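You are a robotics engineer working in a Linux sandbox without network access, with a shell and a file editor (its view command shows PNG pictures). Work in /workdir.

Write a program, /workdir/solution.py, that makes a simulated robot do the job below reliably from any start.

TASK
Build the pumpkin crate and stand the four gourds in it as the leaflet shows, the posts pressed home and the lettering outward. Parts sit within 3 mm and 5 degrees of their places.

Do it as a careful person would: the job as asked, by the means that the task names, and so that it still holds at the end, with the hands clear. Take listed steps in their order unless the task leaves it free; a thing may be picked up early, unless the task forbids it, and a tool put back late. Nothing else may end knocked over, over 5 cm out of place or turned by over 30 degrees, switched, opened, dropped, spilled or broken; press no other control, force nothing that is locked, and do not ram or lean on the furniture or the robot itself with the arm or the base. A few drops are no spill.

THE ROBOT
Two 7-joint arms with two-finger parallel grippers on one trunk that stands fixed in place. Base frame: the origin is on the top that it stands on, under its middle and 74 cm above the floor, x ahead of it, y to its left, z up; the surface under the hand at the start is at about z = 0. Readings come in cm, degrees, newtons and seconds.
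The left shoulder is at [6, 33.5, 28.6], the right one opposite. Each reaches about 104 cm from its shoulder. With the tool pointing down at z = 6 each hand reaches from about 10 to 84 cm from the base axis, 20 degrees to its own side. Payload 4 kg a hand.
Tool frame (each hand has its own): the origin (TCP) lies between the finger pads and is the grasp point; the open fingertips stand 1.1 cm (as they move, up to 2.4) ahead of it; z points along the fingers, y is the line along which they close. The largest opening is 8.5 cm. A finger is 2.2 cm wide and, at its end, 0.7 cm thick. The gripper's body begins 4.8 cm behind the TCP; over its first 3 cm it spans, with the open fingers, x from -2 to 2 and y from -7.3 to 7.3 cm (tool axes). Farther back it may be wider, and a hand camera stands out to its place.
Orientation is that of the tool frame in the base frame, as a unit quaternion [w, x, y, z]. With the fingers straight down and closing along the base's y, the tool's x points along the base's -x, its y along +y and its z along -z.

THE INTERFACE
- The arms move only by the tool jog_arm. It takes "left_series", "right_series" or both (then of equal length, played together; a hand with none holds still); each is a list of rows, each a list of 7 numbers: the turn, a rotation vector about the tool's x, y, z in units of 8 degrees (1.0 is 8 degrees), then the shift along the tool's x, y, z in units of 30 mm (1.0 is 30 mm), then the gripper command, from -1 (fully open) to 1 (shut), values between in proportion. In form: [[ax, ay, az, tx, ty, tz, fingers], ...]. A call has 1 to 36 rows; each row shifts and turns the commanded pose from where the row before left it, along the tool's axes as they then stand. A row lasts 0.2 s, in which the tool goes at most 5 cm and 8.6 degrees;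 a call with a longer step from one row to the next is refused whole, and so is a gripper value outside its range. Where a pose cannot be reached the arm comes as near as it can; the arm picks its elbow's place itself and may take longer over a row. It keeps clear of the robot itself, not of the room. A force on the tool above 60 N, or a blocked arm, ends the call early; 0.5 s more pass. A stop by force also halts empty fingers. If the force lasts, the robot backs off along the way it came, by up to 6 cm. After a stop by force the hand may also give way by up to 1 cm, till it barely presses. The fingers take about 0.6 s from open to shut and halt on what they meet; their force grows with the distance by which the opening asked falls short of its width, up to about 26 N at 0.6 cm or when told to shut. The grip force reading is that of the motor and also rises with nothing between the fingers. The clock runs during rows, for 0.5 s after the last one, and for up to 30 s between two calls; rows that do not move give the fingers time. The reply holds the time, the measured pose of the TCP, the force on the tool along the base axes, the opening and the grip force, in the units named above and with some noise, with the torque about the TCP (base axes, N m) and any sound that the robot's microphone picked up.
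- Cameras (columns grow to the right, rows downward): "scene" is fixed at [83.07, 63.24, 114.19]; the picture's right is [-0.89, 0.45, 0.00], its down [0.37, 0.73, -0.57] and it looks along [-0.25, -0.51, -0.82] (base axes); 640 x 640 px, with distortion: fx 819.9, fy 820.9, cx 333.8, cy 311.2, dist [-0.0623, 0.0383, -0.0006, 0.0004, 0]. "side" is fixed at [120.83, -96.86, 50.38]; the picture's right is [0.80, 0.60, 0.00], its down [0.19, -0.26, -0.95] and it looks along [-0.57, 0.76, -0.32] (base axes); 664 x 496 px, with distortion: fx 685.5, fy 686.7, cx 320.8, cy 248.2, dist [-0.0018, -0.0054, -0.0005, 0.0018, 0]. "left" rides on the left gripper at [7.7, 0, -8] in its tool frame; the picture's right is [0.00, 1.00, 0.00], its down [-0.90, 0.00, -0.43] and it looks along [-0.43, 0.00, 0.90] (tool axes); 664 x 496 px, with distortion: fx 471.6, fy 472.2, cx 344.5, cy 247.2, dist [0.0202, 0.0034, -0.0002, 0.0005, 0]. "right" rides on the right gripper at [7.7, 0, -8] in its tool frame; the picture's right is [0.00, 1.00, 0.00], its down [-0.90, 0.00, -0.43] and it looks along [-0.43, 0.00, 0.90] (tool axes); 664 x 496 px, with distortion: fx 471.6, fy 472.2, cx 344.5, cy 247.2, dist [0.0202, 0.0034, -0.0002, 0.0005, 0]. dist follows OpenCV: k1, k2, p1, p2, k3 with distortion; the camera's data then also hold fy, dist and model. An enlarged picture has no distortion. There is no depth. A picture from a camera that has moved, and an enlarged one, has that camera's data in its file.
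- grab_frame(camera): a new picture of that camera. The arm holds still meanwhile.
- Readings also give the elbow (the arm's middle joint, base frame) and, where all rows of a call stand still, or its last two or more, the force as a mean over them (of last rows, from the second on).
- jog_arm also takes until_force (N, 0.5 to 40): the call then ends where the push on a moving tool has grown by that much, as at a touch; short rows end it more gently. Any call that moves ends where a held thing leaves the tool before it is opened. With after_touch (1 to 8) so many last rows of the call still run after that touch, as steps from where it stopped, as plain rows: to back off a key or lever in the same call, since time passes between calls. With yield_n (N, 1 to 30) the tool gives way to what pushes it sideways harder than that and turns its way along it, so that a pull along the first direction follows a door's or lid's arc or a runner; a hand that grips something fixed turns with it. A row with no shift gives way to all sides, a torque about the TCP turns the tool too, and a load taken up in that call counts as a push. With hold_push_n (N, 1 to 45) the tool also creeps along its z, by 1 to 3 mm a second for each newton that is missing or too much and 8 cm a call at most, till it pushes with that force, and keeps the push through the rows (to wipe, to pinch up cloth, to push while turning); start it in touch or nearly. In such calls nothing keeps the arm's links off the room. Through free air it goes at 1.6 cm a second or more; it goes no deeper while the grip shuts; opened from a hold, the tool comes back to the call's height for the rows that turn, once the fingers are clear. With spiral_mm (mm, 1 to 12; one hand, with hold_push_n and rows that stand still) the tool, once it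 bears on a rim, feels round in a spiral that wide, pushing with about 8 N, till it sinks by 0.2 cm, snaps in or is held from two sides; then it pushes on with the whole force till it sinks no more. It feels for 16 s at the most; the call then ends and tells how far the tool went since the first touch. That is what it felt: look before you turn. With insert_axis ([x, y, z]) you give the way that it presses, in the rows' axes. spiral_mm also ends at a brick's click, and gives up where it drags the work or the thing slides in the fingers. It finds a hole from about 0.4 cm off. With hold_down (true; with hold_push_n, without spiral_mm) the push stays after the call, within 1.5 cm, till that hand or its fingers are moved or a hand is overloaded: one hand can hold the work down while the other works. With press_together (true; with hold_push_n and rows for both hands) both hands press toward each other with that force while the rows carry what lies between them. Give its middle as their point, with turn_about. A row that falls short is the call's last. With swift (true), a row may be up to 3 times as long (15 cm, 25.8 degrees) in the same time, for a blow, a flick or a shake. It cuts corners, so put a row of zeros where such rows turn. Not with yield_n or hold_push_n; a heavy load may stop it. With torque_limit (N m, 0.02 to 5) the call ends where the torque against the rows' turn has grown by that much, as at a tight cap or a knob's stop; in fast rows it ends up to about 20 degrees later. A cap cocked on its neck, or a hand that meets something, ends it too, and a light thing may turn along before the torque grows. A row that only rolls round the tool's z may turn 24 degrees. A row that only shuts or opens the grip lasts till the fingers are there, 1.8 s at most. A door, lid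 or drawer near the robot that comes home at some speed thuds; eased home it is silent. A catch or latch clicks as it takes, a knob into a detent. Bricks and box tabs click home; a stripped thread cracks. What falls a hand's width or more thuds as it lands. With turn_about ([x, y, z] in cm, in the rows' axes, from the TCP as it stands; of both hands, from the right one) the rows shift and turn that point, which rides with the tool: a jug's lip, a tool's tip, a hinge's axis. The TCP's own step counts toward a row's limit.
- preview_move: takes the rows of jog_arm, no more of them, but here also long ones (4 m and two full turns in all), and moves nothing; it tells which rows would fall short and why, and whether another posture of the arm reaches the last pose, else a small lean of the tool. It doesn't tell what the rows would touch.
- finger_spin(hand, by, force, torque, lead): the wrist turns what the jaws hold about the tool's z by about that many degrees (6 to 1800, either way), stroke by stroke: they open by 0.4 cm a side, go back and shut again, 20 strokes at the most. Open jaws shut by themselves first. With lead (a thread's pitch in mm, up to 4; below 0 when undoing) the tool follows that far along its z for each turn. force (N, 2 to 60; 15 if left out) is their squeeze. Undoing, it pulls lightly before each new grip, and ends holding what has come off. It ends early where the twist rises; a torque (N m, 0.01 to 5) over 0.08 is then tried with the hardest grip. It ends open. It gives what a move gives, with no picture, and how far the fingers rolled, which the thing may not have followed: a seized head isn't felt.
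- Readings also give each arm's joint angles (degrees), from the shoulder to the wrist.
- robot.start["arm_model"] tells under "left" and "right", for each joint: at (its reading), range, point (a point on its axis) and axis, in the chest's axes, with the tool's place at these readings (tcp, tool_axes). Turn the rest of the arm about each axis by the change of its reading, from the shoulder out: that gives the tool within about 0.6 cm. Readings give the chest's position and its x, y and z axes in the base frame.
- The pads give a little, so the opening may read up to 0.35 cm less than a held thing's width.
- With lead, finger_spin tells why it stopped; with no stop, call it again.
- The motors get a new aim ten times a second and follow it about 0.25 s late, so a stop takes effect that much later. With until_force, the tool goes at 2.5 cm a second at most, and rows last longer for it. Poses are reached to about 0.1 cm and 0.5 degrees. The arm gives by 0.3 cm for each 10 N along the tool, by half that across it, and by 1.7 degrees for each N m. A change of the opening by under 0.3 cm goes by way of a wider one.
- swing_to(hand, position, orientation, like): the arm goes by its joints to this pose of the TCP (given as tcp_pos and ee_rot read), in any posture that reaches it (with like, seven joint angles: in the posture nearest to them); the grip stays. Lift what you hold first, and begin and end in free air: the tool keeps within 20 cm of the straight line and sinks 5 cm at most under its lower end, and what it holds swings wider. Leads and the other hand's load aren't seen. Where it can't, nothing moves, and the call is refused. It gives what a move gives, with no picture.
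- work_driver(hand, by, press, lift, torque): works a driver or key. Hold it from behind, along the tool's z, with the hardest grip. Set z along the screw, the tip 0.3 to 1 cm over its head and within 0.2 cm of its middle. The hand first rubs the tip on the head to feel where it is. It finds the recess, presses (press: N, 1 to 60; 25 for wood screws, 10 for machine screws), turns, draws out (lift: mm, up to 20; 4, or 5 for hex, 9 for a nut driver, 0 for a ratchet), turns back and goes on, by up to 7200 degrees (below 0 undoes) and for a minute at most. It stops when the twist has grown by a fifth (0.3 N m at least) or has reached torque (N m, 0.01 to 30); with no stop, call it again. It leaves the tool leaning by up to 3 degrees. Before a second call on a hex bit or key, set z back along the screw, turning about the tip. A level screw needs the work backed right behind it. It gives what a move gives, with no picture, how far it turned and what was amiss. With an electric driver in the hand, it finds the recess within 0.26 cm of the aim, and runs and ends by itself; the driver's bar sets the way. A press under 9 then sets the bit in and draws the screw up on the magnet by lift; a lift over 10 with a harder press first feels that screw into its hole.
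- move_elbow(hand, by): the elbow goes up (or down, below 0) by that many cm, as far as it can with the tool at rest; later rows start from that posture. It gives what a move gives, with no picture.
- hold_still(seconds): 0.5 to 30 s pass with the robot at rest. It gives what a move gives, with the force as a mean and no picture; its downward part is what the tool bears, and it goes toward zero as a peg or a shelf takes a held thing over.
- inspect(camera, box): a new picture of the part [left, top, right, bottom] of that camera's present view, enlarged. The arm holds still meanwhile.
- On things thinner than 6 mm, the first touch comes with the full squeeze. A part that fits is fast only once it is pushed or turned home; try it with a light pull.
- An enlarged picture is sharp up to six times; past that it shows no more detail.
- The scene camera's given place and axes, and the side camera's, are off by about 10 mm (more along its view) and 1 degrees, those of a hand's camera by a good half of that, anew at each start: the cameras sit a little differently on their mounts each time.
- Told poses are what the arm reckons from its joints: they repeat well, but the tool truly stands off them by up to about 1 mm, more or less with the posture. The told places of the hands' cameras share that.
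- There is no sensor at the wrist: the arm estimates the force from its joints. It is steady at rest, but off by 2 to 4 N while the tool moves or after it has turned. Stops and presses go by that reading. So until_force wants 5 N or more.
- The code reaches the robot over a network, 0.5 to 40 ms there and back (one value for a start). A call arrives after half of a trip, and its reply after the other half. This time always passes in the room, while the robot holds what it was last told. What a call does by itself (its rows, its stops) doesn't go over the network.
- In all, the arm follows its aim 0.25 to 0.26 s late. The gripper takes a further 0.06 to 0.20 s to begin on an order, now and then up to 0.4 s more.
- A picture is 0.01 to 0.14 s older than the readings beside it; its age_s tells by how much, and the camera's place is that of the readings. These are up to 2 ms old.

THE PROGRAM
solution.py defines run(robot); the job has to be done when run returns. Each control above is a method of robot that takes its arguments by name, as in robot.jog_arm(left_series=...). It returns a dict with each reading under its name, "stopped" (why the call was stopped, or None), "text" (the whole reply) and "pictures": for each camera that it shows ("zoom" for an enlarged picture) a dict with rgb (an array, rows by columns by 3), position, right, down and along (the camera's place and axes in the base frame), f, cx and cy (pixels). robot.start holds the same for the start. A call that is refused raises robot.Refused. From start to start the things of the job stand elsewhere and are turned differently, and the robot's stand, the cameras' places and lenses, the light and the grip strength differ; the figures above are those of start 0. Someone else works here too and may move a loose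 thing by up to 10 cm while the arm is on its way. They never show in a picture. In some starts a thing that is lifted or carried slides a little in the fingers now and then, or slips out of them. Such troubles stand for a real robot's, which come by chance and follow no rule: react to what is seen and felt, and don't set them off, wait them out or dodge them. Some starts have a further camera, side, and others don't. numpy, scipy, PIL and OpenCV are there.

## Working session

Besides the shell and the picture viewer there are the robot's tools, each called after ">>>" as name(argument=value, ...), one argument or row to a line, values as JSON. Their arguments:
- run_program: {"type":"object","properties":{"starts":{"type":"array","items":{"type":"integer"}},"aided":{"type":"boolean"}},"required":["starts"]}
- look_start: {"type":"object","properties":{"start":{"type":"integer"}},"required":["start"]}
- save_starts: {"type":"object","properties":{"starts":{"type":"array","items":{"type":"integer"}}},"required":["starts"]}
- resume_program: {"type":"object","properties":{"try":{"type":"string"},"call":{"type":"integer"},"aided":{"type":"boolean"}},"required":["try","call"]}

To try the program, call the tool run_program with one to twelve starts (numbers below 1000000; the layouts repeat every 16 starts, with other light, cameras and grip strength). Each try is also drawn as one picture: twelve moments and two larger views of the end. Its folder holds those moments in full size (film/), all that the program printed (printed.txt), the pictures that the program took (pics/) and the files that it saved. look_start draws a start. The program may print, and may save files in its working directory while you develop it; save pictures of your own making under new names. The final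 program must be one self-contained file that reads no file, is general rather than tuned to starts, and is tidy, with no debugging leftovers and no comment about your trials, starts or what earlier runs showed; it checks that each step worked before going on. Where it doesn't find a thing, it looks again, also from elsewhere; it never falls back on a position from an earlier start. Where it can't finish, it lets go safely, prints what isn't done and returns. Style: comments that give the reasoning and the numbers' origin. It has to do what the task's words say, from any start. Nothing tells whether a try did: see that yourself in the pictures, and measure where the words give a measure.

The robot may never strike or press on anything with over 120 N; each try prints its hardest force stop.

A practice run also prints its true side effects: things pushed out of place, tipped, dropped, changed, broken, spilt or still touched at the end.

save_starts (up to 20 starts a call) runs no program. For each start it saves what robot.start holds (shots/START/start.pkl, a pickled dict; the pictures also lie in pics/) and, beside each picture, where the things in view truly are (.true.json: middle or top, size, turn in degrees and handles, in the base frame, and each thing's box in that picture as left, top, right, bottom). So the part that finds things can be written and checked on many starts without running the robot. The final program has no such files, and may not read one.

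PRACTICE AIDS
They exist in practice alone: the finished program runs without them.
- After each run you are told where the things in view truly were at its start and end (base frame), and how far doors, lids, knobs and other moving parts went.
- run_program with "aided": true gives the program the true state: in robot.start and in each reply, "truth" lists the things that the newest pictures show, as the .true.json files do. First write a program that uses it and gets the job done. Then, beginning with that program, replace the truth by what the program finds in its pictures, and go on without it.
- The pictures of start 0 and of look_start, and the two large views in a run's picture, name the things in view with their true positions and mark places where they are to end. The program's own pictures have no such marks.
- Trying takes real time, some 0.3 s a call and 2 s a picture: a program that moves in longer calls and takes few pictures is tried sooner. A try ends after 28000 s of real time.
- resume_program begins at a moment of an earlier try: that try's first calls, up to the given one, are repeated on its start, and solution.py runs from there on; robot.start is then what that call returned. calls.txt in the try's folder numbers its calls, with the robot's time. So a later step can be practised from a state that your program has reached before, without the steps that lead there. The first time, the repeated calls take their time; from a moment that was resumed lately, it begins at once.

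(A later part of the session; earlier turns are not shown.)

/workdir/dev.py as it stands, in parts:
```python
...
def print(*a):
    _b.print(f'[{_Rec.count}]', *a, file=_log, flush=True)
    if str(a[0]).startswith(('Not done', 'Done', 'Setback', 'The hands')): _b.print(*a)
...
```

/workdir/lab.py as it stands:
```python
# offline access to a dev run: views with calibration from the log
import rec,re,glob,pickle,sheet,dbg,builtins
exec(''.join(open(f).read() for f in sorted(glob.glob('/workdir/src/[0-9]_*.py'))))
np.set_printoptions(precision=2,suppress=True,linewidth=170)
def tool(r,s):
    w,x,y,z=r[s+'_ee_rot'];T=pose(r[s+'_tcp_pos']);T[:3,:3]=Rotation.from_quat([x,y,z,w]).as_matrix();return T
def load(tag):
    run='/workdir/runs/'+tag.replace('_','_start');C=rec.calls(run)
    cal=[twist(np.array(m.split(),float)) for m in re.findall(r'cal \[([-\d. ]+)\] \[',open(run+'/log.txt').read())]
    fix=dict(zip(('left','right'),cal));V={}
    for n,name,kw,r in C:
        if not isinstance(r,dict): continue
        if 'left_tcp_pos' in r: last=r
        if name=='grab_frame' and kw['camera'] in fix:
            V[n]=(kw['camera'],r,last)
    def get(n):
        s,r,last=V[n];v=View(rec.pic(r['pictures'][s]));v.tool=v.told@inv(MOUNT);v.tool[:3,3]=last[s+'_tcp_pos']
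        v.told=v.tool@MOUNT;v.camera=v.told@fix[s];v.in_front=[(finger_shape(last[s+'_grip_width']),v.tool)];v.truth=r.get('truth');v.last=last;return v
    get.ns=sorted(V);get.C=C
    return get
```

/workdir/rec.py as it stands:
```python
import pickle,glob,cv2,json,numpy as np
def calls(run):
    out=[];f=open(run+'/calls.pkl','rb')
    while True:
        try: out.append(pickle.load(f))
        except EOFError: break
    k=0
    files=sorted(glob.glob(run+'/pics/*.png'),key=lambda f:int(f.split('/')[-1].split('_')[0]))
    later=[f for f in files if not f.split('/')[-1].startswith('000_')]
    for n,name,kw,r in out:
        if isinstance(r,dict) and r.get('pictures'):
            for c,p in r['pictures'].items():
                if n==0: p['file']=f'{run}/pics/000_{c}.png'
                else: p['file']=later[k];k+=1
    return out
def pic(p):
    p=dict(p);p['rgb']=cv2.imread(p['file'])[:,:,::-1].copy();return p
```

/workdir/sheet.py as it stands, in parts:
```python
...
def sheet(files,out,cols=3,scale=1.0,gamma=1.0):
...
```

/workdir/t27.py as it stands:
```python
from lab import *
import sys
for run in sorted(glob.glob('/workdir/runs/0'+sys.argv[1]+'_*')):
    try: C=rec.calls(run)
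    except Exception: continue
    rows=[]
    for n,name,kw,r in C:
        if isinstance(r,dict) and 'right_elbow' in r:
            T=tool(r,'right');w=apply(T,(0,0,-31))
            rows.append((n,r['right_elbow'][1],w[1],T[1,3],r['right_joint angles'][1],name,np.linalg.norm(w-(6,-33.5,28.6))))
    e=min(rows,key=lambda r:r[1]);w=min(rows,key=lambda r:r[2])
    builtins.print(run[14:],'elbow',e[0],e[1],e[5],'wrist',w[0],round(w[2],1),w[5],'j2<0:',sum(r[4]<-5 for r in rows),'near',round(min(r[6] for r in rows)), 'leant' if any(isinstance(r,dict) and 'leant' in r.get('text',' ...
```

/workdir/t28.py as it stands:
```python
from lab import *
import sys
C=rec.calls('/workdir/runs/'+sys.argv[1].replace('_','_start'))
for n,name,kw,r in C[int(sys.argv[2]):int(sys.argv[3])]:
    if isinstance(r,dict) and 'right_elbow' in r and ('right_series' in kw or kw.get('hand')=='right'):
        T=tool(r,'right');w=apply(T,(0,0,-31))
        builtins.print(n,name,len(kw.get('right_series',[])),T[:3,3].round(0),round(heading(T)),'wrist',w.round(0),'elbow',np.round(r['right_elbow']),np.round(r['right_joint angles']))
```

View /workdir/runs/022_start121/film.png

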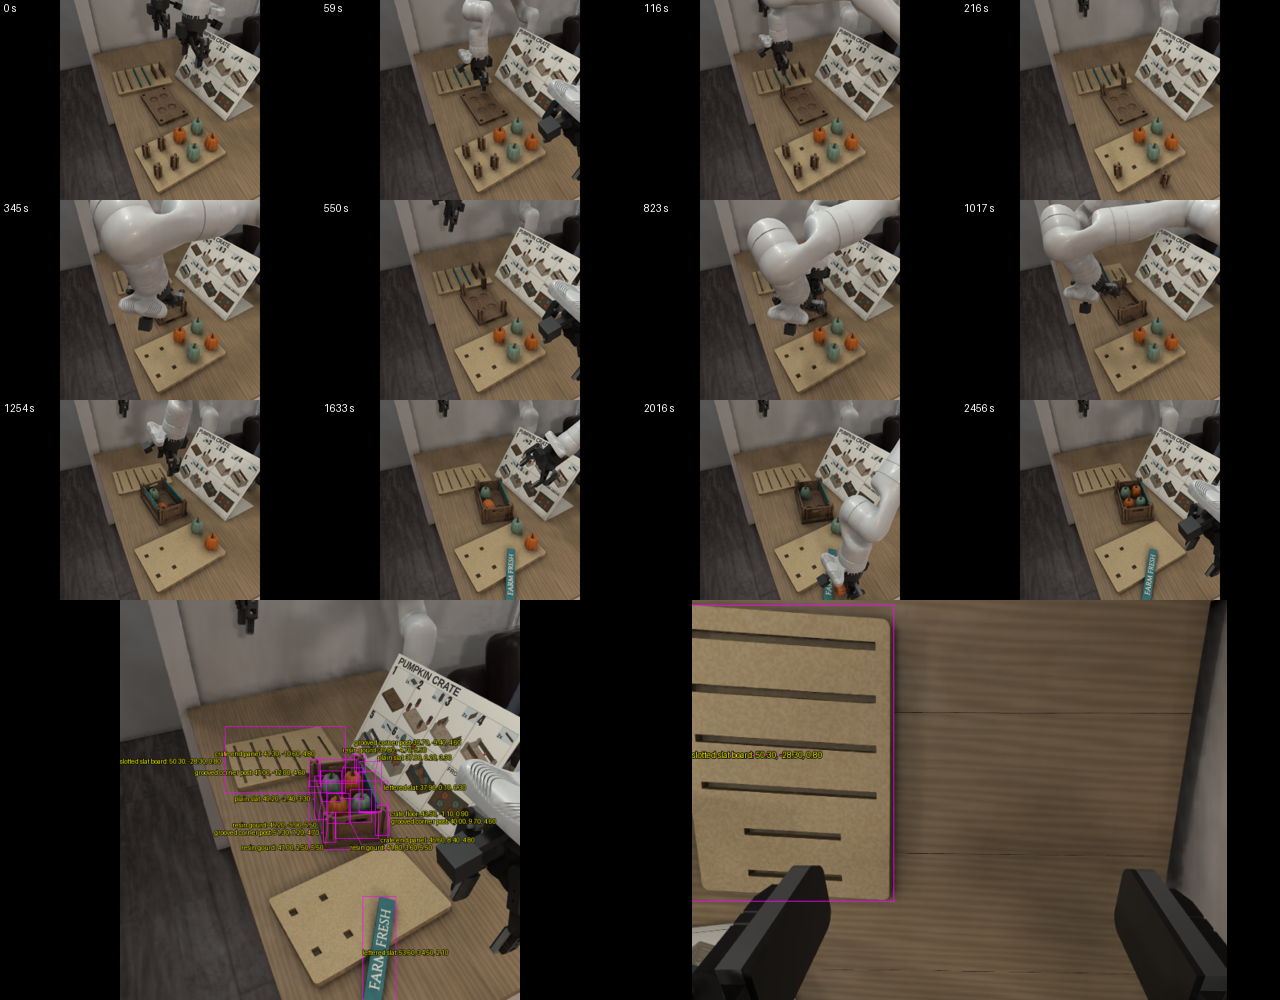

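```bash
cd /workdir && grep -nE "WALL|DROPPED|Setback|LOCATE|TRUTH|TAKE|DRAG|TURN|ASIDE|GOURD|POST|plan" runs/022_start126/log.txt | cut -c1-170 | head -130; python t27.py '22'
```

```text
1:[0]    plan {1: 35, 4: 25, 9: 32, 11: 22}
13:[38] POST [-9.8 -5.8] 0
37:[65] POST [-9.8  5.8] 0
44:[78]    DROPPED [36.74 -7.98 19.57]
45:[78] Setback: the left arm was dropped on purpose
54:[96]    TRUTH miss [5.95 5.5  1.99] tilt 90
55:[96]    LOCATE post [36.69 -7.97 16.89] at [36.8  -8.15  3.68] tilt 7 0.25 193
60:[104]    TRUTH miss [-0.2   0.68  1.69] tilt 90
61:[104]    LOCATE post [ 42 -12   0] at [ 31.26 -12.82   2.81] tilt 88 0.5 275
68:[114]    TRUTH miss [-1.01 -0.42 -0.07] tilt 90
69:[114]    LOCATE post [42 10  0] at [ 30.46 -13.93   1.03] tilt 90 0.7 437
74:[122]    TRUTH miss [5.24 5.53 1.06] tilt 90
75:[122]    LOCATE post [ 30.46 -13.93   1.03] at [36.24 -8.12  2.75] tilt 11 0.31 141
81:[130]    TRUTH miss [-1.09 -0.43 -0.04] tilt 90
82:[130]    LOCATE post [ 58 -12   0] at [ 30.38 -13.94   1.06] tilt 90 0.0 0
89:[140]    TRUTH miss [-1.14 -0.58 -0.18] tilt 90
90:[140]    LOCATE post [58 10  0] at [ 30.33 -14.09   0.92] tilt 90 0.7 160
95:[148]    TRUTH miss [ 5.72 13.16  3.84] tilt 0
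96:[148]    LOCATE post [ 30.33 -14.09   0.92] at [53.62  2.35  8.73] tilt 62 0.29 88
103:[158]    TRUTH miss [-11.77  34.31   2.57] tilt 0
104:[158]    LOCATE post [42 32  0] at [42.42 63.11  3.49] tilt 88 0.38 122
111:[168]    TRUTH miss [-13.82   6.5    0.86] tilt 0
112:[168]    LOCATE post [58 32  0] at [40.45 35.42  2.11] tilt 54 0.45 187
113:[168] Setback: the post was not found
122:[186]    TRUTH miss [ 0.04 -0.13  0.01] tilt 90
123:[186]    LOCATE post [36.69 -7.97 16.89] at [ 31.51 -13.65   1.11] tilt 90 0.0 0
128:[194]    TRUTH miss [ 1.16  0.3  -0.16] tilt 90
129:[194]    LOCATE post [ 42 -12   0] at [ 31.48 -13.59   0.95] tilt 88 0.0 0
136:[204]    TRUTH miss [ 0.13 -0.03 -0.04] tilt 90
137:[204]    LOCATE post [42 10  0] at [ 30.46 -13.92   1.06] tilt 90 0.71 441
142:[212]    TRUTH miss [0.44 0.27 0.09] tilt 90
143:[212]    LOCATE post [ 30.46 -13.92   1.06] at [ 30.77 -13.63   1.17] tilt 92 0.61 313
149:[220]    TRUTH miss [-0.03 -0.11 -0.14] tilt 90
150:[220]    LOCATE post [ 58 -12   0] at [ 30.3  -14.     0.97] tilt 89 0.84 201
155:[228]    TRUTH miss [0.46 0.24 0.03] tilt 90
156:[228]    LOCATE post [ 30.3  -14.     0.97] at [ 30.79 -13.65   1.11] tilt 92 0.63 338
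163:[238]    TRUTH miss [ 0.06 -0.13 -0.14] tilt 90
164:[238]    LOCATE post [58 10  0] at [ 30.39 -14.02   0.97] tilt 90 0.71 153
169:[239] Setback: the post lies where the fingers can't get at it
177:[256]    TRUTH miss [5.57 5.65 2.53] tilt 90
178:[256]    LOCATE post [ 30.39 -14.02   0.97] at [36.51 -8.    4.23] tilt 6 0.26 130
183:[264]    TRUTH miss [0.14 0.01 0.01] tilt 90
184:[264]    LOCATE post [ 42 -12   0] at [ 31.61 -13.5    1.1 ] tilt 90 0.0 0
191:[274]    TRUTH miss [-1.02 -0.41 -0.05] tilt 90
192:[274]    LOCATE post [42 10  0] at [ 30.45 -13.92   1.05] tilt 90 0.69 424
197:[282]    TRUTH miss [-0.62 -0.08  0.02] tilt 90
198:[282]    LOCATE post [ 30.45 -13.92   1.05] at [ 30.85 -13.58   1.16] tilt 87 0.0 0
204:[290]    TRUTH miss [-1.12 -0.49 -0.09] tilt 90
205:[290]    LOCATE post [ 58 -12   0] at [ 30.35 -14.     1.01] tilt 90 0.82 196
210:[298]    TRUTH miss [-0.67 -0.11  0.08] tilt 90
211:[298]    LOCATE post [ 30.35 -14.     1.01] at [ 30.8  -13.62   1.2 ] tilt 88 0.62 310
218:[308]    TRUTH miss [ 0.05 -0.12 -0.16] tilt 90
219:[308]    LOCATE post [58 10  0] at [ 30.38 -14.01   0.95] tilt 90 0.72 174
224:[309] Setback: the post lies where the fingers can't get at it
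232:[326]    TRUTH miss [0.53 0.32 0.11] tilt 90
233:[326]    LOCATE post [ 30.38 -14.01   0.95] at [ 30.86 -13.57   1.18] tilt 93 0.59 296
238:[334]    TRUTH miss [ 0.01 -0.02 -0.01] tilt 90
239:[334]    LOCATE post [ 42 -12   0] at [ 31.48 -13.53   1.09] tilt 90 0.0 0
246:[344]    TRUTH miss [-0.99 -0.42 -0.06] tilt 90
247:[344]    LOCATE post [42 10  0] at [ 30.48 -13.93   1.04] tilt 90 0.7 441
252:[352]    TRUTH miss [1.1  0.47 0.07] tilt 90
253:[352]    LOCATE post [ 30.48 -13.93   1.04] at [ 31.43 -13.42   1.16] tilt 91 0.0 0
259:[360]    TRUTH miss [-1.1  -0.48 -0.1 ] tilt 90
260:[360]    LOCATE post [ 58 -12   0] at [ 30.37 -13.99   1.  ] tilt 90 0.85 203
265:[368]    TRUTH miss [ 0.93  0.92 -0.04] tilt 90
266:[368]    LOCATE post [ 30.37 -13.99   1.  ] at [ 31.26 -12.97   1.07] tilt 89 0.0 0
273:[378]    TRUTH miss [ 0.08 -0.11 -0.12] tilt 90
274:[378]    LOCATE post [58 10  0] at [ 30.41 -14.     0.99] tilt 90 0.7 168
279:[379] Setback: the post lies where the fingers can't get at it
287:[396]    TRUTH miss [0.46 0.28 0.1 ] tilt 90
288:[396]    LOCATE post [ 30.41 -14.     0.99] at [ 30.79 -13.61   1.18] tilt 92 0.62 339
293:[404]    TRUTH miss [6.12 5.9  3.4 ] tilt 90
294:[404]    LOCATE post [ 42 -12   0] at [37.02 -7.85  5.1 ] tilt 5 0.19 108
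301:[414]    TRUTH miss [ 0.14 -0.03 -0.03] tilt 90
302:[414]    LOCATE post [42 10  0] at [ 30.47 -13.92   1.07] tilt 90 0.69 425
307:[422]    TRUTH miss [-0.12  0.47 -0.03] tilt 90
308:[422]    LOCATE post [ 30.47 -13.92   1.07] at [ 31.35 -13.04   1.06] tilt 91 0.0 0
314:[430]    TRUTH miss [ 0.05 -0.09 -0.06] tilt 90
315:[430]    LOCATE post [ 58 -12   0] at [ 30.38 -13.98   1.04] tilt 90 0.83 197
320:[438]    TRUTH miss [1.05 0.43 0.05] tilt 90
321:[438]    LOCATE post [ 30.38 -13.98   1.04] at [ 31.38 -13.46   1.14] tilt 90 0.0 0
328:[448]    TRUTH miss [0.68 0.48 0.36] tilt 90
329:[448]    LOCATE post [58 10  0] at [ 31.01 -13.42   1.46] tilt 90 0.75 158
333:[449]    TAKE [1.38 0.   1.08] lean 100 2.2 tool [ 33.17 -12.6    2.85] [19.07 -0.03  9.66  0.  ]
340:[464]    ASIDE [55.77 46.06  1.7 ] 100.0 -0.5500000000000003 2.16 [2.  0.  3.9]
349:[485]    TRUTH miss [-1.14  0.09 -0.1 ] tilt 90
350:[485]    LOCATE post [52.42 46.05  1.11] at [51.56 46.09  1.  ] tilt 90 0.78 623
354:[486]    TAKE [-0.   -1.39  4.63] lean 85 2.2 tool [50.33 46.09  2.39] [-179.86   -0.      5.04    0.  ]
359:[495] Setback: the fingers closed to 0.0 cm on the post
369:[516]    TRUTH miss [ 0.    0.06 -0.08] tilt 90
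370:[516]    LOCATE post [51.56 46.09  1.  ] at [44.9  52.65  1.02] tilt 90 0.81 662
377:[526]    TRUTH miss [ 0.01  0.08 -0.04] tilt 90
378:[526]    LOCATE post [44.9  52.65  1.02] at [44.91 52.68  1.06] tilt 90 0.82 644
382:[527]    TAKE [0.   1.39 4.63] lean 85 2.2 tool [43.68 52.62  2.45] [-179.64   -0.01    5.28    0.  ]
389:[549]    ASIDE [49.75 45.96  1.04] 85.4 -0.73 2.2 [-0.2 -0.7  1.8]
398:[570]    TRUTH miss [ 1.21  0.19 -0.12] tilt 90
399:[570]    LOCATE post [53.14 45.96  1.32] at [53.01 46.09  0.97] tilt 90 0.78 704
403:[571]    TAKE [0.   1.39 5.83] lean 85 2.2 tool [55.43 45.98  2.37] [0.67 0.02 4.87 0.  ]
410:[586]    ASIDE [54.27 44.    1.23] 0.1 0.034176418882936765 2.2 [-0.2 -0.9  1.3]
419:[607]    TRUTH miss [ 0.04  0.05 -0.13] tilt 0
420:[607]    LOCATE post [54.28 44.    4.63] at [54.23 44.15  4.47] tilt 0 0.91 900
424:[608] POST [-9.8  5.8] 0
440:[630] POST [ 9.8 -5.8] 0
456:[651] POST [9.8 5.8] 0
473:[673] WALL end panel [9.8 0.  0. ]
479:[688]    DROPPED [46.17  8.3  15.16]
480:[688] Setback: the right arm was dropped on purpose
489:[707]    TRUTH miss [ 0.06 -0.01 -0.15] tilt 90
490:[707]    LOCATE end panel [46.2   8.28 13.73] at [47.96  5.49  1.95] tilt 90 0.81 402
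494:[708]    TAKE [3.8  1.81 3.  ] lean 90 6 tool [45.25  8.17  3.75] [-44.86   0.    -0.09   0.  ]
500:[718]    TURN -1.0 89.99999999999999 [ 54.99 -10.22  25.63] [110.   -0.    0.4   0. ]
510:[743]    ASIDE [ 44.59 -25.97   1.64] 0.3 0.14031308040027746 0.6 [-1.  -0.2 -2.1]
519:[765]    TRUTH miss [ 0.03 -0.06 -0.06] tilt 0
520:[765]    LOCATE end panel [ 44.58 -25.96   4.64] at [ 44.53 -26.06   4.44] tilt 0 0.88 584
524:[766] WALL end panel [9.8 0.  0. ]
550:[798] WALL end panel [-9.8  0.   0. ]
576:[831] WALL slat [0.  5.8 0. ]
602:[866] WALL slat [ 0.  -5.8  0. ]
628:[899] WALL teal slat [0.  5.8 3. ]
655:[934] WALL teal slat [ 0.  -5.8  3. ]
672:[959]    DROPPED [50.23 -0.47 12.23]
710:[989] Setback: the right arm was stopped in row 3 (right hand): the arm was blocked (upper arm on something outside); the commanded pose is now the measured one
719:[1009]    TRUTH miss [-0.03  0.07 -0.11] tilt 12
720:[1009]    LOCATE teal slat [49.64  0.15  9.38] at [49.97 -1.03  8.09] tilt 167 0.9 552
729:[1010]    TAKE [0.  0.  3.6] lean 15 0.6 tool [50.1  -0.58 10.14] [77.67  0.   -2.41  0.  ]
736:[1024]    ASIDE [ 49.51 -26.14   1.36] 0.1 -0.13789848111954228 0.6 [-0.7  0.1 -0.1]
745:[1045]    TRUTH miss [ 0.03 -0.01 -0.11] tilt 0
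746:[1045]    LOCATE teal slat [ 49.51 -26.14   2.86] at [ 49.43 -26.21   2.89] tilt 1 0.86 717
755:[1046] WALL teal slat [ 0.  -5.8  3. ]
783:[1084] GOURD green gourd [-4.3 -2.7]
022_start121 elbow 253 -42.0 swing_to wrist 253 -51.3 swing_to j2<0: 7 near 28 
022_start123 elbow 37 -37.9 swing_to wrist 9 -48.2 jog_arm j2<0: 0 near 37 
022_start124 elbow 374 -46.37 jog_arm wrist 396 -50.1 swing_to j2<0: 2 near 27 
022_start126 elbow 987 -61.31 jog_arm wrist 766 -48.1 swing_to j2<0: 2 near 27 leant
```

```bash
cd /workdir && grep -nE "WALL|DROPPED|Setback|LOCATE|TRUTH|TAKE|DRAG|TURN|ASIDE|GOURD|POST|plan| board " runs/022_start123/log.txt | cut -c1-170 | head -100
```

```text
1:[0]    plan {1: 29, 4: 33, 7: 34, 10: 34}
6:[16]    board [51.97 35.02  1.8   0.    0.    2.31] 0.91 754
10:[34]    board [ 51.67 -19.21   1.5    0.     0.    -1.35] 0.9 509
13:[37] POST [-9.8 -5.8] 0
29:[59] POST [-9.8  5.8] 0
36:[72]    DROPPED [44.49  2.17 19.42]
37:[72] Setback: the left arm was dropped on purpose
40:[81]    board [51.96 35.01  1.8   0.    0.    2.3 ] 0.92 490
47:[92]    TRUTH miss [3.38 4.89 8.29] tilt 0
48:[92]    LOCATE post [44.46  2.17 16.81] at [56.88  7.79 12.93] tilt 86 0.55 140
55:[102]    TRUTH miss [-10.22 -17.57   2.51] tilt 0
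56:[102]    LOCATE post [42 10  0] at [ 43.29 -14.67   7.09] tilt 92 0.42 171
61:[110]    TRUTH miss [  2.97 -30.82   2.23] tilt 0
62:[110]    LOCATE post [ 42 -12   0] at [ 56.49 -29.12   6.8 ] tilt 94 0.51 156
69:[120]    TRUTH miss [-1.17  0.42  0.01] tilt 90
70:[120]    LOCATE post [58 10  0] at [62.69 10.41  1.11] tilt 90 0.85 715
74:[121]    TAKE [-0.   -1.39  4.63] lean 85 2.2 tool [61.54 10.85  2.5 ] [-199.79    0.      5.18    0.  ]
81:[137]    ASIDE [51.22 49.69  1.22] 0.2 0.017966273205400896 2.2 [ 0.3 -1.6  0. ]
90:[158]    TRUTH miss [ 0.01 -0.05 -0.  ] tilt 0
91:[158]    LOCATE post [51.23 49.7   4.62] at [51.21 49.65  4.6 ] tilt 0 0.95 1008
95:[159] POST [-9.8  5.8] 0
111:[180] POST [ 9.8 -5.8] 0
118:[190] Setback: the left arm was stopped in row 8 (left hand): the held thing left the tool; the commanded pose is now the measured one
121:[199]    board [51.95 35.03  1.8   0.    0.    2.3 ] 0.9 301
128:[210]    TRUTH miss [-0.04  0.06 -0.04] tilt 0
129:[210]    LOCATE post [64.12 31.05 16.95] at [64.16 30.96  5.16] tilt 0 0.92 1112
134:[211]    DRAG 135 0.02 [64.16 30.96  8.66] 0.0 [-1.41  1.41  0.  ]
145:[236]    TRUTH miss [-0.06  0.02 -0.05] tilt 0
146:[236]    LOCATE post [62.75 32.38  5.16] at [64.14 31.02  5.15] tilt 0 0.93 1112
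151:[237]    DRAG 135 0.02 [64.14 31.02  8.65] 0.0 [-1.93 -0.52  0.  ]
162:[262]    TRUTH miss [-0.08  0.02 -0.01] tilt 0
163:[262]    LOCATE post [62.21 30.5   5.15] at [64.12 31.01  5.19] tilt 0 0.92 1104
168:[263]    DRAG 135 0.04 [64.12 31.01  8.69] 0.0 [-2.    3.46  0.  ]
179:[288]    TRUTH miss [-0.04 -0.08  0.  ] tilt 22
180:[288]    LOCATE post [62.12 34.48  5.19] at [63.69 32.44  5.46] tilt 22 0.96 995
184:[289]    TAKE [0.   0.   5.49] lean 20 2.2 tool [63.42 33.18  7.39] [-84.8    5.81  -1.46   0.  ]
191:[299] Setback: the left arm was stopped (left hand): the held thing left the tool; the commanded pose is now the measured one
194:[308]    board [52.11 35.2   1.8   0.    0.    2.37] 0.64 213
195:[310]    board [51.97 35.03  1.8   0.    0.    2.52] 0.45 304
196:[312]    board [51.92 35.03  1.8   0.    0.    2.44] 0.51 511
197:[312] Setback: the board on the left was not found
200:[320]    board [51.92 35.02  1.8   0.    0.    2.33] 0.63 211
201:[322]    board [51.92 35.03  1.8   0.    0.    2.4 ] 0.62 418
202:[324]    board [51.93 35.03  1.8   0.    0.    2.4 ] 0.6 607
203:[324] Setback: the board on the left was not found
206:[332]    board [51.94 35.02  1.8   0.    0.    2.25] 0.65 223
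207:[334]    board [51.94 35.02  1.8   0.    0.    2.34] 0.65 440
208:[336]    board [51.93 35.02  1.8   0.    0.    2.35] 0.63 659
215:[347]    TRUTH miss [-0.05  0.04 -0.02] tilt 90
216:[347]    LOCATE post [61.16 37.84 24.49] at [61.56 38.06  2.88] tilt 90 0.87 581
221:[348]    TAKE [0.   1.38 1.08] lean 100 2.2 tool [62.68 36.03  4.26] [-60.76   0.01   9.99   0.  ]
228:[363]    ASIDE [53.15 51.5   2.19] 99.4 -0.1299999999999999 2.2 [-1.   0.3  1.3]
237:[384]    TRUTH miss [-1.22  0.06 -0.01] tilt 90
238:[384]    LOCATE post [49.8  51.51  1.63] at [50.08 51.56  1.09] tilt 90 0.9 707
242:[385]    TAKE [-0.   -1.39  4.63] lean 85 2.2 tool [48.86 51.55  2.49] [-180.19   -0.      4.87    0.  ]
249:[406]    ASIDE [47.63 51.52  1.51] 84.7 -0.1299999999999999 2.2 [ 0.5 -0.9  0.9]
258:[427]    TRUTH miss [ 1.19  0.06 -0.04] tilt 90
259:[427]    LOCATE post [51.02 51.52  1.82] at [51.09 51.56  1.06] tilt 90 0.9 722
263:[428]    TAKE [0.   1.39 4.63] lean 85 2.2 tool [52.32 51.55  2.45] [0.02 0.   5.24 0.  ]
270:[444]    ASIDE [51.36 49.74  1.21] 0.3 0.011163038745611864 2.2 [ 0.9 -1.   1.6]
279:[465]    TRUTH miss [-0.08  0.03 -0.07] tilt 0
280:[465]    LOCATE post [51.35 49.73  4.61] at [51.32 49.73  4.53] tilt 0 0.9 930
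284:[466] POST [ 9.8 -5.8] 0
308:[495] POST [9.8 5.8] 0
325:[516] WALL end panel [9.8 0.  0. ]
332:[533]    DROPPED [42.39 19.5  16.01]
333:[533] Setback: the right arm was dropped on purpose
336:[543]    board [ 51.64 -19.22   1.5    0.     0.    -1.37] 0.97 428
341:[552]    TRUTH miss [ 0.15  0.26 -0.07] tilt 0
342:[552]    LOCATE end panel [42.43 19.51 14.59] at [42.65 19.76  4.73] tilt 176 0.88 191
350:[556] WALL end panel [-9.8  0.   0. ]
376:[588] WALL slat [0.  5.8 0. ]
402:[622] WALL slat [-0.  -5.8  0. ]
417:[646]    DROPPED [50.73 11.65 12.99]
418:[646] Setback: the right arm was dropped on purpose
421:[657]    board [ 51.67 -19.22   1.5    0.     0.    -1.31] 0.89 255
427:[666]    TRUTH miss [-0.02 -0.01 -0.13] tilt 5
428:[666]    LOCATE slat [50.76 11.52 11.06] at [50.68 11.69  8.37] tilt 175 0.82 422
440:[676] WALL teal slat [-0.   5.8  3. ]
467:[713] WALL teal slat [-0.  -5.8  3. ]
495:[749] GOURD green gourd [-4.3 -2.7]
504:[767]    DROPPED [49.    6.77 12.95]
506:[767] Setback: the green gourd touched down 7.0 cm too soon
509:[777]    board [51.94 35.03  1.8   0.    0.    2.29] 0.92 134
516:[788]    TRUTH miss [0.01 0.02 0.18] tilt 95
517:[788]    LOCATE green gourd [48.93  6.75 11.8 ] at [43.56  9.78  4.26] tilt 96 0.47 136
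521:[789]    TAKE [-0.66 -0.24  3.52] lean 85 4.7 tool [43.53 10.02  4.92] [-182.91   20.06   -1.01    0.  ]
528:[803]    ASIDE [51.35 49.6   1.51] 0.2 1.5127307048646825 4.93 [-1.   0.9  0.6]
537:[824]    TRUTH miss [-1.04  1.29  0.24] tilt 92
538:[824]    LOCATE green gourd [51.35 49.61  4.91] at [50.73 52.1   2.5 ] tilt 86 0.57 170
542:[825]    TAKE [0.   0.   3.52] lean 70 4.7 tool [50.8  52.01  2.49] [-51.51   0.01  23.74   0.  ]
549:[840]    ASIDE [51.34 49.63 -0.05] 0.2 -0.05209206216154083 4.87 [-0.1 -0.3  2.2]
558:[861]    TRUTH miss [-0.04 -0.01  0.03] tilt 0
559:[861]    LOCATE green gourd [51.34 49.62  3.35] at [51.25 49.38  3.48] tilt 1 0.62 185
563:[862] GOURD green gourd [-4.3 -2.7]
575:[883] GOURD orange gourd [-4.3  2.7]
587:[903] GOURD orange gourd [ 4.3 -2.7]
599:[924] GOURD green gourd [4.3 2.7]
```

```bash
cd /workdir && sed -n 668,712p runs/022_start126/log.txt | cut -c1-230; python t28.py 022_126 956 995
```

```text
[957]    seen crate [-0.05  0.01 -0.07  0.16 -0.05  0.09] 0.89 550
[957]    seen slat [ 0.06  0.01  0.03 -0.   -0.28 -0.  ] 0.98 86
[957]    in hand [ 0.06  0.    0.01 -0.   -0.22 -0.  ]
[957]     align 0 0.029 [ 0.02 -0.03 -0.08 -0.08 -0.05 -0.  ]
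[959]    DROPPED [50.23 -0.47 12.23]
[961]    crate [-0.02 -0.03  0.05] 0.87 124
[962]    seen crate [-0.02  0.03 -0.08  0.14 -0.06  0.07] 0.9 517
[962]    seen slat [  0.36  -0.    -2.15  -0.   -12.44   0.  ] 0.95 71
[962]    in hand [  0.43   0.    -2.14  -0.   -12.66  -0.  ]
[962]     seen ends [-4.02 -0.05] [-2.   1.  10.3]
[962]    BLOCKED
[964]    seen crate [-0.02  0.04 -0.08  0.16 -0.07  0.07] 0.85 532
[964]    seen slat [  0.13  -0.     0.3    0.   -12.05  -0.  ] 0.62 70
[964]    in hand [  0.48   0.    -1.81  -0.   -24.71  -0.  ]
[966]    crate [-0.01  0.01 -0.02] 0.76 145
[967]    seen crate [ 0.    0.04 -0.07  0.15 -0.08  0.09] 0.85 530
[967]    seen slat [-0.34  0.    0.69 -0.   -9.52  0.  ] 0.64 67
[967]    in hand [ -0.12   0.    -1.33  -0.   -34.23  -0.  ]
[970]     align 2 0.047 [ 0.02 -0.04  0.01 -0.19  0.1   0.3 ]
[973]    crate [-0.02 -0.03  0.16] 0.66 141
[974]    seen crate [ 0.01  0.06 -0.08  0.18 -0.06 -0.06] 0.89 536
[974]    seen slat [  1.08  -0.    -2.09   0.   -12.42  -0.  ] 0.96 92
[974]    in hand [  1.95   0.    -2.44  -0.   -46.66  -0.  ]
[974]     seen ends [-3.9   0.07] [-0.5 -0.8 12.6]
[974]    BLOCKED
[976]    seen crate [ 0.01  0.06 -0.07  0.17 -0.06 -0.06] 0.82 522
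[976]    seen slat [  0.09   0.     0.09   0.   -12.53   0.  ] 0.68 78
[976]    in hand [  1.95   0.    -2.32  -0.   -59.18  -0.  ]
[978]    crate [-0.1   0.   -0.04] 0.68 163
[979]    seen crate [ 0.11  0.06 -0.07  0.14 -0.04 -0.01] 0.88 556
[979]    seen slat [-0.08  0.    0.6   0.   -9.55 -0.  ] 0.68 72
[979]    in hand [  1.4    0.    -2.08  -0.   -68.74   0.  ]
[982]     align 2 0.035 [ 0.02 -0.02 -0.04 -0.   -0.31  0.17]
[985]    crate [ 0.05  0.01 -0.  ] 0.74 73
[986]    seen crate [ 0.05  0.04 -0.08  0.13 -0.07 -0.  ] 0.9 526
[986]    seen slat [  0.03   0.01  -2.28  -0.   -13.43  -0.  ] 0.92 85
[986]    in hand [  3.53   0.    -2.88  -0.   -82.17   0.  ]
[986]     seen ends [-4.19 -0.12] [-1.9  0.6 11.9]
[986]    BLOCKED
[988]    seen crate [ 0.08  0.05 -0.07  0.16 -0.04 -0.02] 0.9 523
[988]    seen slat [ 0.54  0.    0.18 -0.   -0.7  -0.  ] 0.98 92
[988]    in hand [  3.42   0.    -2.32  -0.   -82.87  -0.  ]
[989] Setback: the right arm was stopped in row 3 (right hand): the arm was blocked (upper arm on something outside); the commanded pose is now the measured one
[993]     swing left [52. 48. 32.] [  0.  -0. -10.   0.] [0.06 0.35] [-18.9, 17.3, 2.2, 84.1, -4.7, 69.5, 22.1] [17.69 37.61 68.68] None
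[998]     swing right [ 52. -48.  32.] [  0.  -0. -10.   0.] [0.04 0.1 ] [-21.1, 17.3, -0.8, 84.2, -3.5, 69.1, 21.3] [ 17.5  -38.01  68.8 ] None
958 jog_arm 8 [50. -0. 12.] -102 wrist [50.  1. 43.] elbow [ 26. -12.  59.] [  47.   44.   18.   78.  -12.   62. -130.]
959 jog_arm 1 [50. -0. 12.] -102 wrist [50.  1. 43.] elbow [ 26. -12.  59.] [  47.   44.   18.   78.  -12.   62. -130.]
960 jog_arm 7 [50. -0. 12.] -102 wrist [50. -0. 43.] elbow [ 26. -13.  59.] [  46.   43.   17.   81.  -14.   58. -128.]
963 jog_arm 19 [50. -1. 16.] -102 wrist [49. -8. 46.] elbow [ 25. -19.  63.] [  38.   34.   11.   91.  -21.   49. -117.]
965 jog_arm 5 [50. -2. 14.] -102 wrist [ 47. -14.  43.] elbow [ 26. -23.  64.] [  27.   32.    3.  100.  -32.   39. -103.]
968 jog_arm 5 [50. -3. 14.] -102 wrist [ 46. -19.  40.] elbow [ 29. -29.  64.] [ 11.  33. -11. 108. -45.  30. -84.]
969 jog_arm 5 [50. -3. 14.] -102 wrist [ 46. -19.  40.] elbow [ 28. -29.  64.] [ 11.  33. -12. 108. -46.  29. -83.]
970 jog_arm 5 [50. -3. 14.] -102 wrist [ 46. -19.  40.] elbow [ 29. -29.  64.] [ 11.  33. -11. 108. -45.  30. -84.]
971 jog_arm 11 [50. -3. 13.] -102 wrist [ 46. -19.  39.] elbow [ 29. -29.  63.] [ 11.  34. -12. 108. -46.  29. -83.]
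972 jog_arm 7 [50. -3. 13.] -102 wrist [ 46. -20.  38.] elbow [ 30. -31.  63.] [  6.  35. -16. 110. -50.  26. -76.]
975 jog_arm 16 [50. -3. 16.] -102 wrist [ 45. -26.  37.] elbow [ 32. -40.  62.] [-13.  39. -34. 114. -64.  24. -55.]
977 jog_arm 5 [49. -4. 14.] -101 wrist [ 44. -30.  31.] elbow [ 35. -51.  53.] [-30.  56. -54. 118. -69.  13. -35.]
980 jog_arm 5 [49. -5. 13.] -102 wrist [ 44. -33.  26.] elbow [ 36. -59.  42.] [-39.  72. -62. 119. -71.   9. -20.]
981 jog_arm 5 [49. -5. 13.] -102 wrist [ 43. -33.  26.] elbow [ 36. -60.  41.] [-40.  74. -64. 120. -72.   7. -18.]
982 jog_arm 5 [49. -5. 13.] -102 wrist [ 43. -33.  25.] elbow [ 36. -59.  41.] [-40.  73. -63. 119. -72.   8. -19.]
983 jog_arm 11 [49. -5. 12.] -102 wrist [ 43. -33.  24.] elbow [ 37. -60.  39.] [-40.  76. -64. 119. -72.   6. -17.]
984 jog_arm 8 [49. -5. 12.] -101 wrist [ 43. -33.  23.] elbow [ 37. -61.  37.] [-41.  80. -64. 119. -71.   7. -15.]
987 jog_arm 16 [49. -5. 12.] -96 wrist [ 43. -34.  22.] elbow [ 36. -61.  35.] [-42.  82. -65. 119. -70.   7. -12.]
989 jog_arm 5 [49. -4. 13.] -93 wrist [ 43. -34.  21.] elbow [ 37. -61.  35.] [-42.  82. -64. 118. -69.  11. -12.]
994 jog_arm 4 [49. -5. 13.] -93 wrist [ 43. -34.  21.] elbow [ 36. -61.  35.] [-42.  82. -64. 118. -69.  11. -12.]
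```

```bash
cd /workdir && sed -n 111,200p runs/022_start123/log.txt | grep -v swing | cut -c1-200
```

```text
[180] POST [ 9.8 -5.8] 0
[183]    fit post [-0.   -0.    0.    0.    0.    0.22] 0.97 170
[183]    room [0.6, 0.6, 0.6]
[186]    fit post [-0.03  0.    0.    0.    0.   -0.1 ] 0.97 164
[187]    grip 2.2 [ 0.6 -0.8  0.2]
[187]    off [ 0.01  0.12  0.01 -0.    0.11  0.34]
[188]    fit post [-0.04 -0.02 -0.05 -0.   -0.08  0.19] 0.96 98
[190] Setback: the left arm was stopped in row 8 (left hand): the held thing left the tool; the commanded pose is now the measured one
[199]    board [51.95 35.03  1.8   0.    0.    2.3 ] 0.9 301
[210]    crate [ 0.04 -0.01 -0.01] 0.96 931
[210]    TRUTH miss [-0.04  0.06 -0.04] tilt 0
[210]    LOCATE post [64.12 31.05 16.95] at [64.16 30.96  5.16] tilt 0 0.92 1112
[210]    evidence [(0.0, np.float64(1.0)), (np.float64(0.55), np.float64(-1.0))]
[211]    ways 1.6 0 []
[211]    ways 0.8 0 []
[211]    DRAG 135 0.02 [64.16 30.96  8.66] 0.0 [-1.41  1.41  0.  ]
[216]    dragged [63.05 32.29 11.33] [ 2.3 -0.9  9.1] None
[236]    crate [0.02 0.02 0.06] 0.98 822
[236]    TRUTH miss [-0.06  0.02 -0.05] tilt 0
[236]    LOCATE post [62.75 32.38  5.16] at [64.14 31.02  5.15] tilt 0 0.93 1112
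[236]    evidence [(0.0, np.float64(1.0)), (np.float64(0.55), np.float64(-1.0))]
[237]    ways 1.6 0 []
[237]    ways 0.8 0 []
[237]    DRAG 135 0.02 [64.14 31.02  8.65] 0.0 [-1.93 -0.52  0.  ]
[242]    dragged [62.45 30.54 11.2 ] [1.9 0.9 8.8] None
[262]    crate [-0.03  0.    0.07] 0.97 978
[262]    TRUTH miss [-0.08  0.02 -0.01] tilt 0
[262]    LOCATE post [62.21 30.5   5.15] at [64.12 31.01  5.19] tilt 0 0.92 1104
[262]    evidence [(0.0, np.float64(1.0)), (np.float64(0.54), np.float64(-1.0))]
[263]    ways 1.6 0 []
[263]    ways 0.8 0 []
[263]    DRAG 135 0.04 [64.12 31.01  8.69] 0.0 [-2.    3.46  0.  ]
[268]    dragged [62.46 34.72 10.75] [-1.9  1.8  8.2] None
[288]    crate [ 0.01  0.03 -0.18] 0.97 610
[288]    TRUTH miss [-0.04 -0.08  0.  ] tilt 22
[288]    LOCATE post [62.12 34.48  5.19] at [63.69 32.44  5.46] tilt 22 0.96 995
[288]    evidence [(np.float64(0.67), np.float64(0.93)), (np.float64(0.36), np.float64(-0.93))]
[289]    ways 1.6 146 [-1.57 -1.34 -1.17]
[289]    TAKE [0.   0.   5.49] lean 20 2.2 tool [63.42 33.18  7.39] [-84.8    5.81  -1.46   0.  ]
[294]     align 0 0.011 [ 0.01 -0.   -0.08 -0.02 -0.22  0.1 ]
[295]    at [-0.    0.04 -0.08 -0.02 -0.22  0.1 ] [ 1.3 -0.2 -0.2] None
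[296]    grip 2.2 [1.3 0.  0.7]
[296]    off [-0.01 -0.04  0.09  0.02  0.22 -0.1 ]
[299] Setback: the left arm was stopped (left hand): the held thing left the tool; the commanded pose is now the measured one
[308]    board [52.11 35.2   1.8   0.    0.    2.37] 0.64 213
[310]    board [51.97 35.03  1.8   0.    0.    2.52] 0.45 304
[312]    board [51.92 35.03  1.8   0.    0.    2.44] 0.51 511
[312] Setback: the board on the left was not found
[320]    board [51.92 35.02  1.8   0.    0.    2.33] 0.63 211
```

```bash
cd /workdir && cat > t31.py <<'E'
from lab import *
g=load('022_123');print([n for n in g.ns if 300<n<350])
ims=[g(n).rgb.astype(np.uint8) for n in (308,310,312)]
for t in g(312).truth: print(t['name'],t['centre'],t.get('tilt'),t.get('turn'))
g2=load('022_121');print([n for n in g2.ns if 595<n<640])
ims+=[g2(n).rgb.astype(np.uint8) for n in [n for n in g2.ns if 600<n<610][:3]]
sheet.sheet(ims,'v/t.png',3,0.8)
for n,name,kw,r in load('022_126').C:
    if 957<=n<=965 and isinstance(r,dict) and 'right_grip_width' in r: print(n,name,r['right_grip_width'],r.get('stopped'))
E
python t31.py
```

```text
[308, 310, 312, 320, 322, 324, 332, 334, 336, 339, 341, 343, 345, 347]
crate floor [45.2, 10.0, 0.9] 0 None
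plain slat [64.2, -19.5, 2.0] 0 None
lettered slat [54.2, -19.3, 2.0] 0 None
crate end panel [44.2, -19.1, 3.5] 0 None
plain slat [59.2, -19.4, 2.0] 0 None
lettered slat [49.2, -19.2, 2.0] 0 None
crate end panel [39.2, -19.0, 3.5] 0 None
resin gourd [49.7, 30.4, 6.0] 0 None
resin gourd [49.3, 39.4, 6.0] 0 None
resin gourd [41.2, 30.1, 6.0] 0 None
resin gourd [40.8, 39.0, 6.0] 0 None
grooved corner post [61.9, 37.5, 2.9] 90 None
grooved corner post [63.7, 40.9, 4.8] 16 None
grooved corner post [53.5, 2.3, 4.6] 0 None
grooved corner post [42.4, -1.0, 4.6] 0 None
crate post board [52.0, 35.0, 0.9] 0 None
[600, 603, 605, 607, 609, 628, 631, 633, 635, 637]
958 jog_arm 1.6 None
959 jog_arm 0.0 None
960 jog_arm 0.0 None
963 jog_arm 0.0 None
965 jog_arm 0.0 None
```

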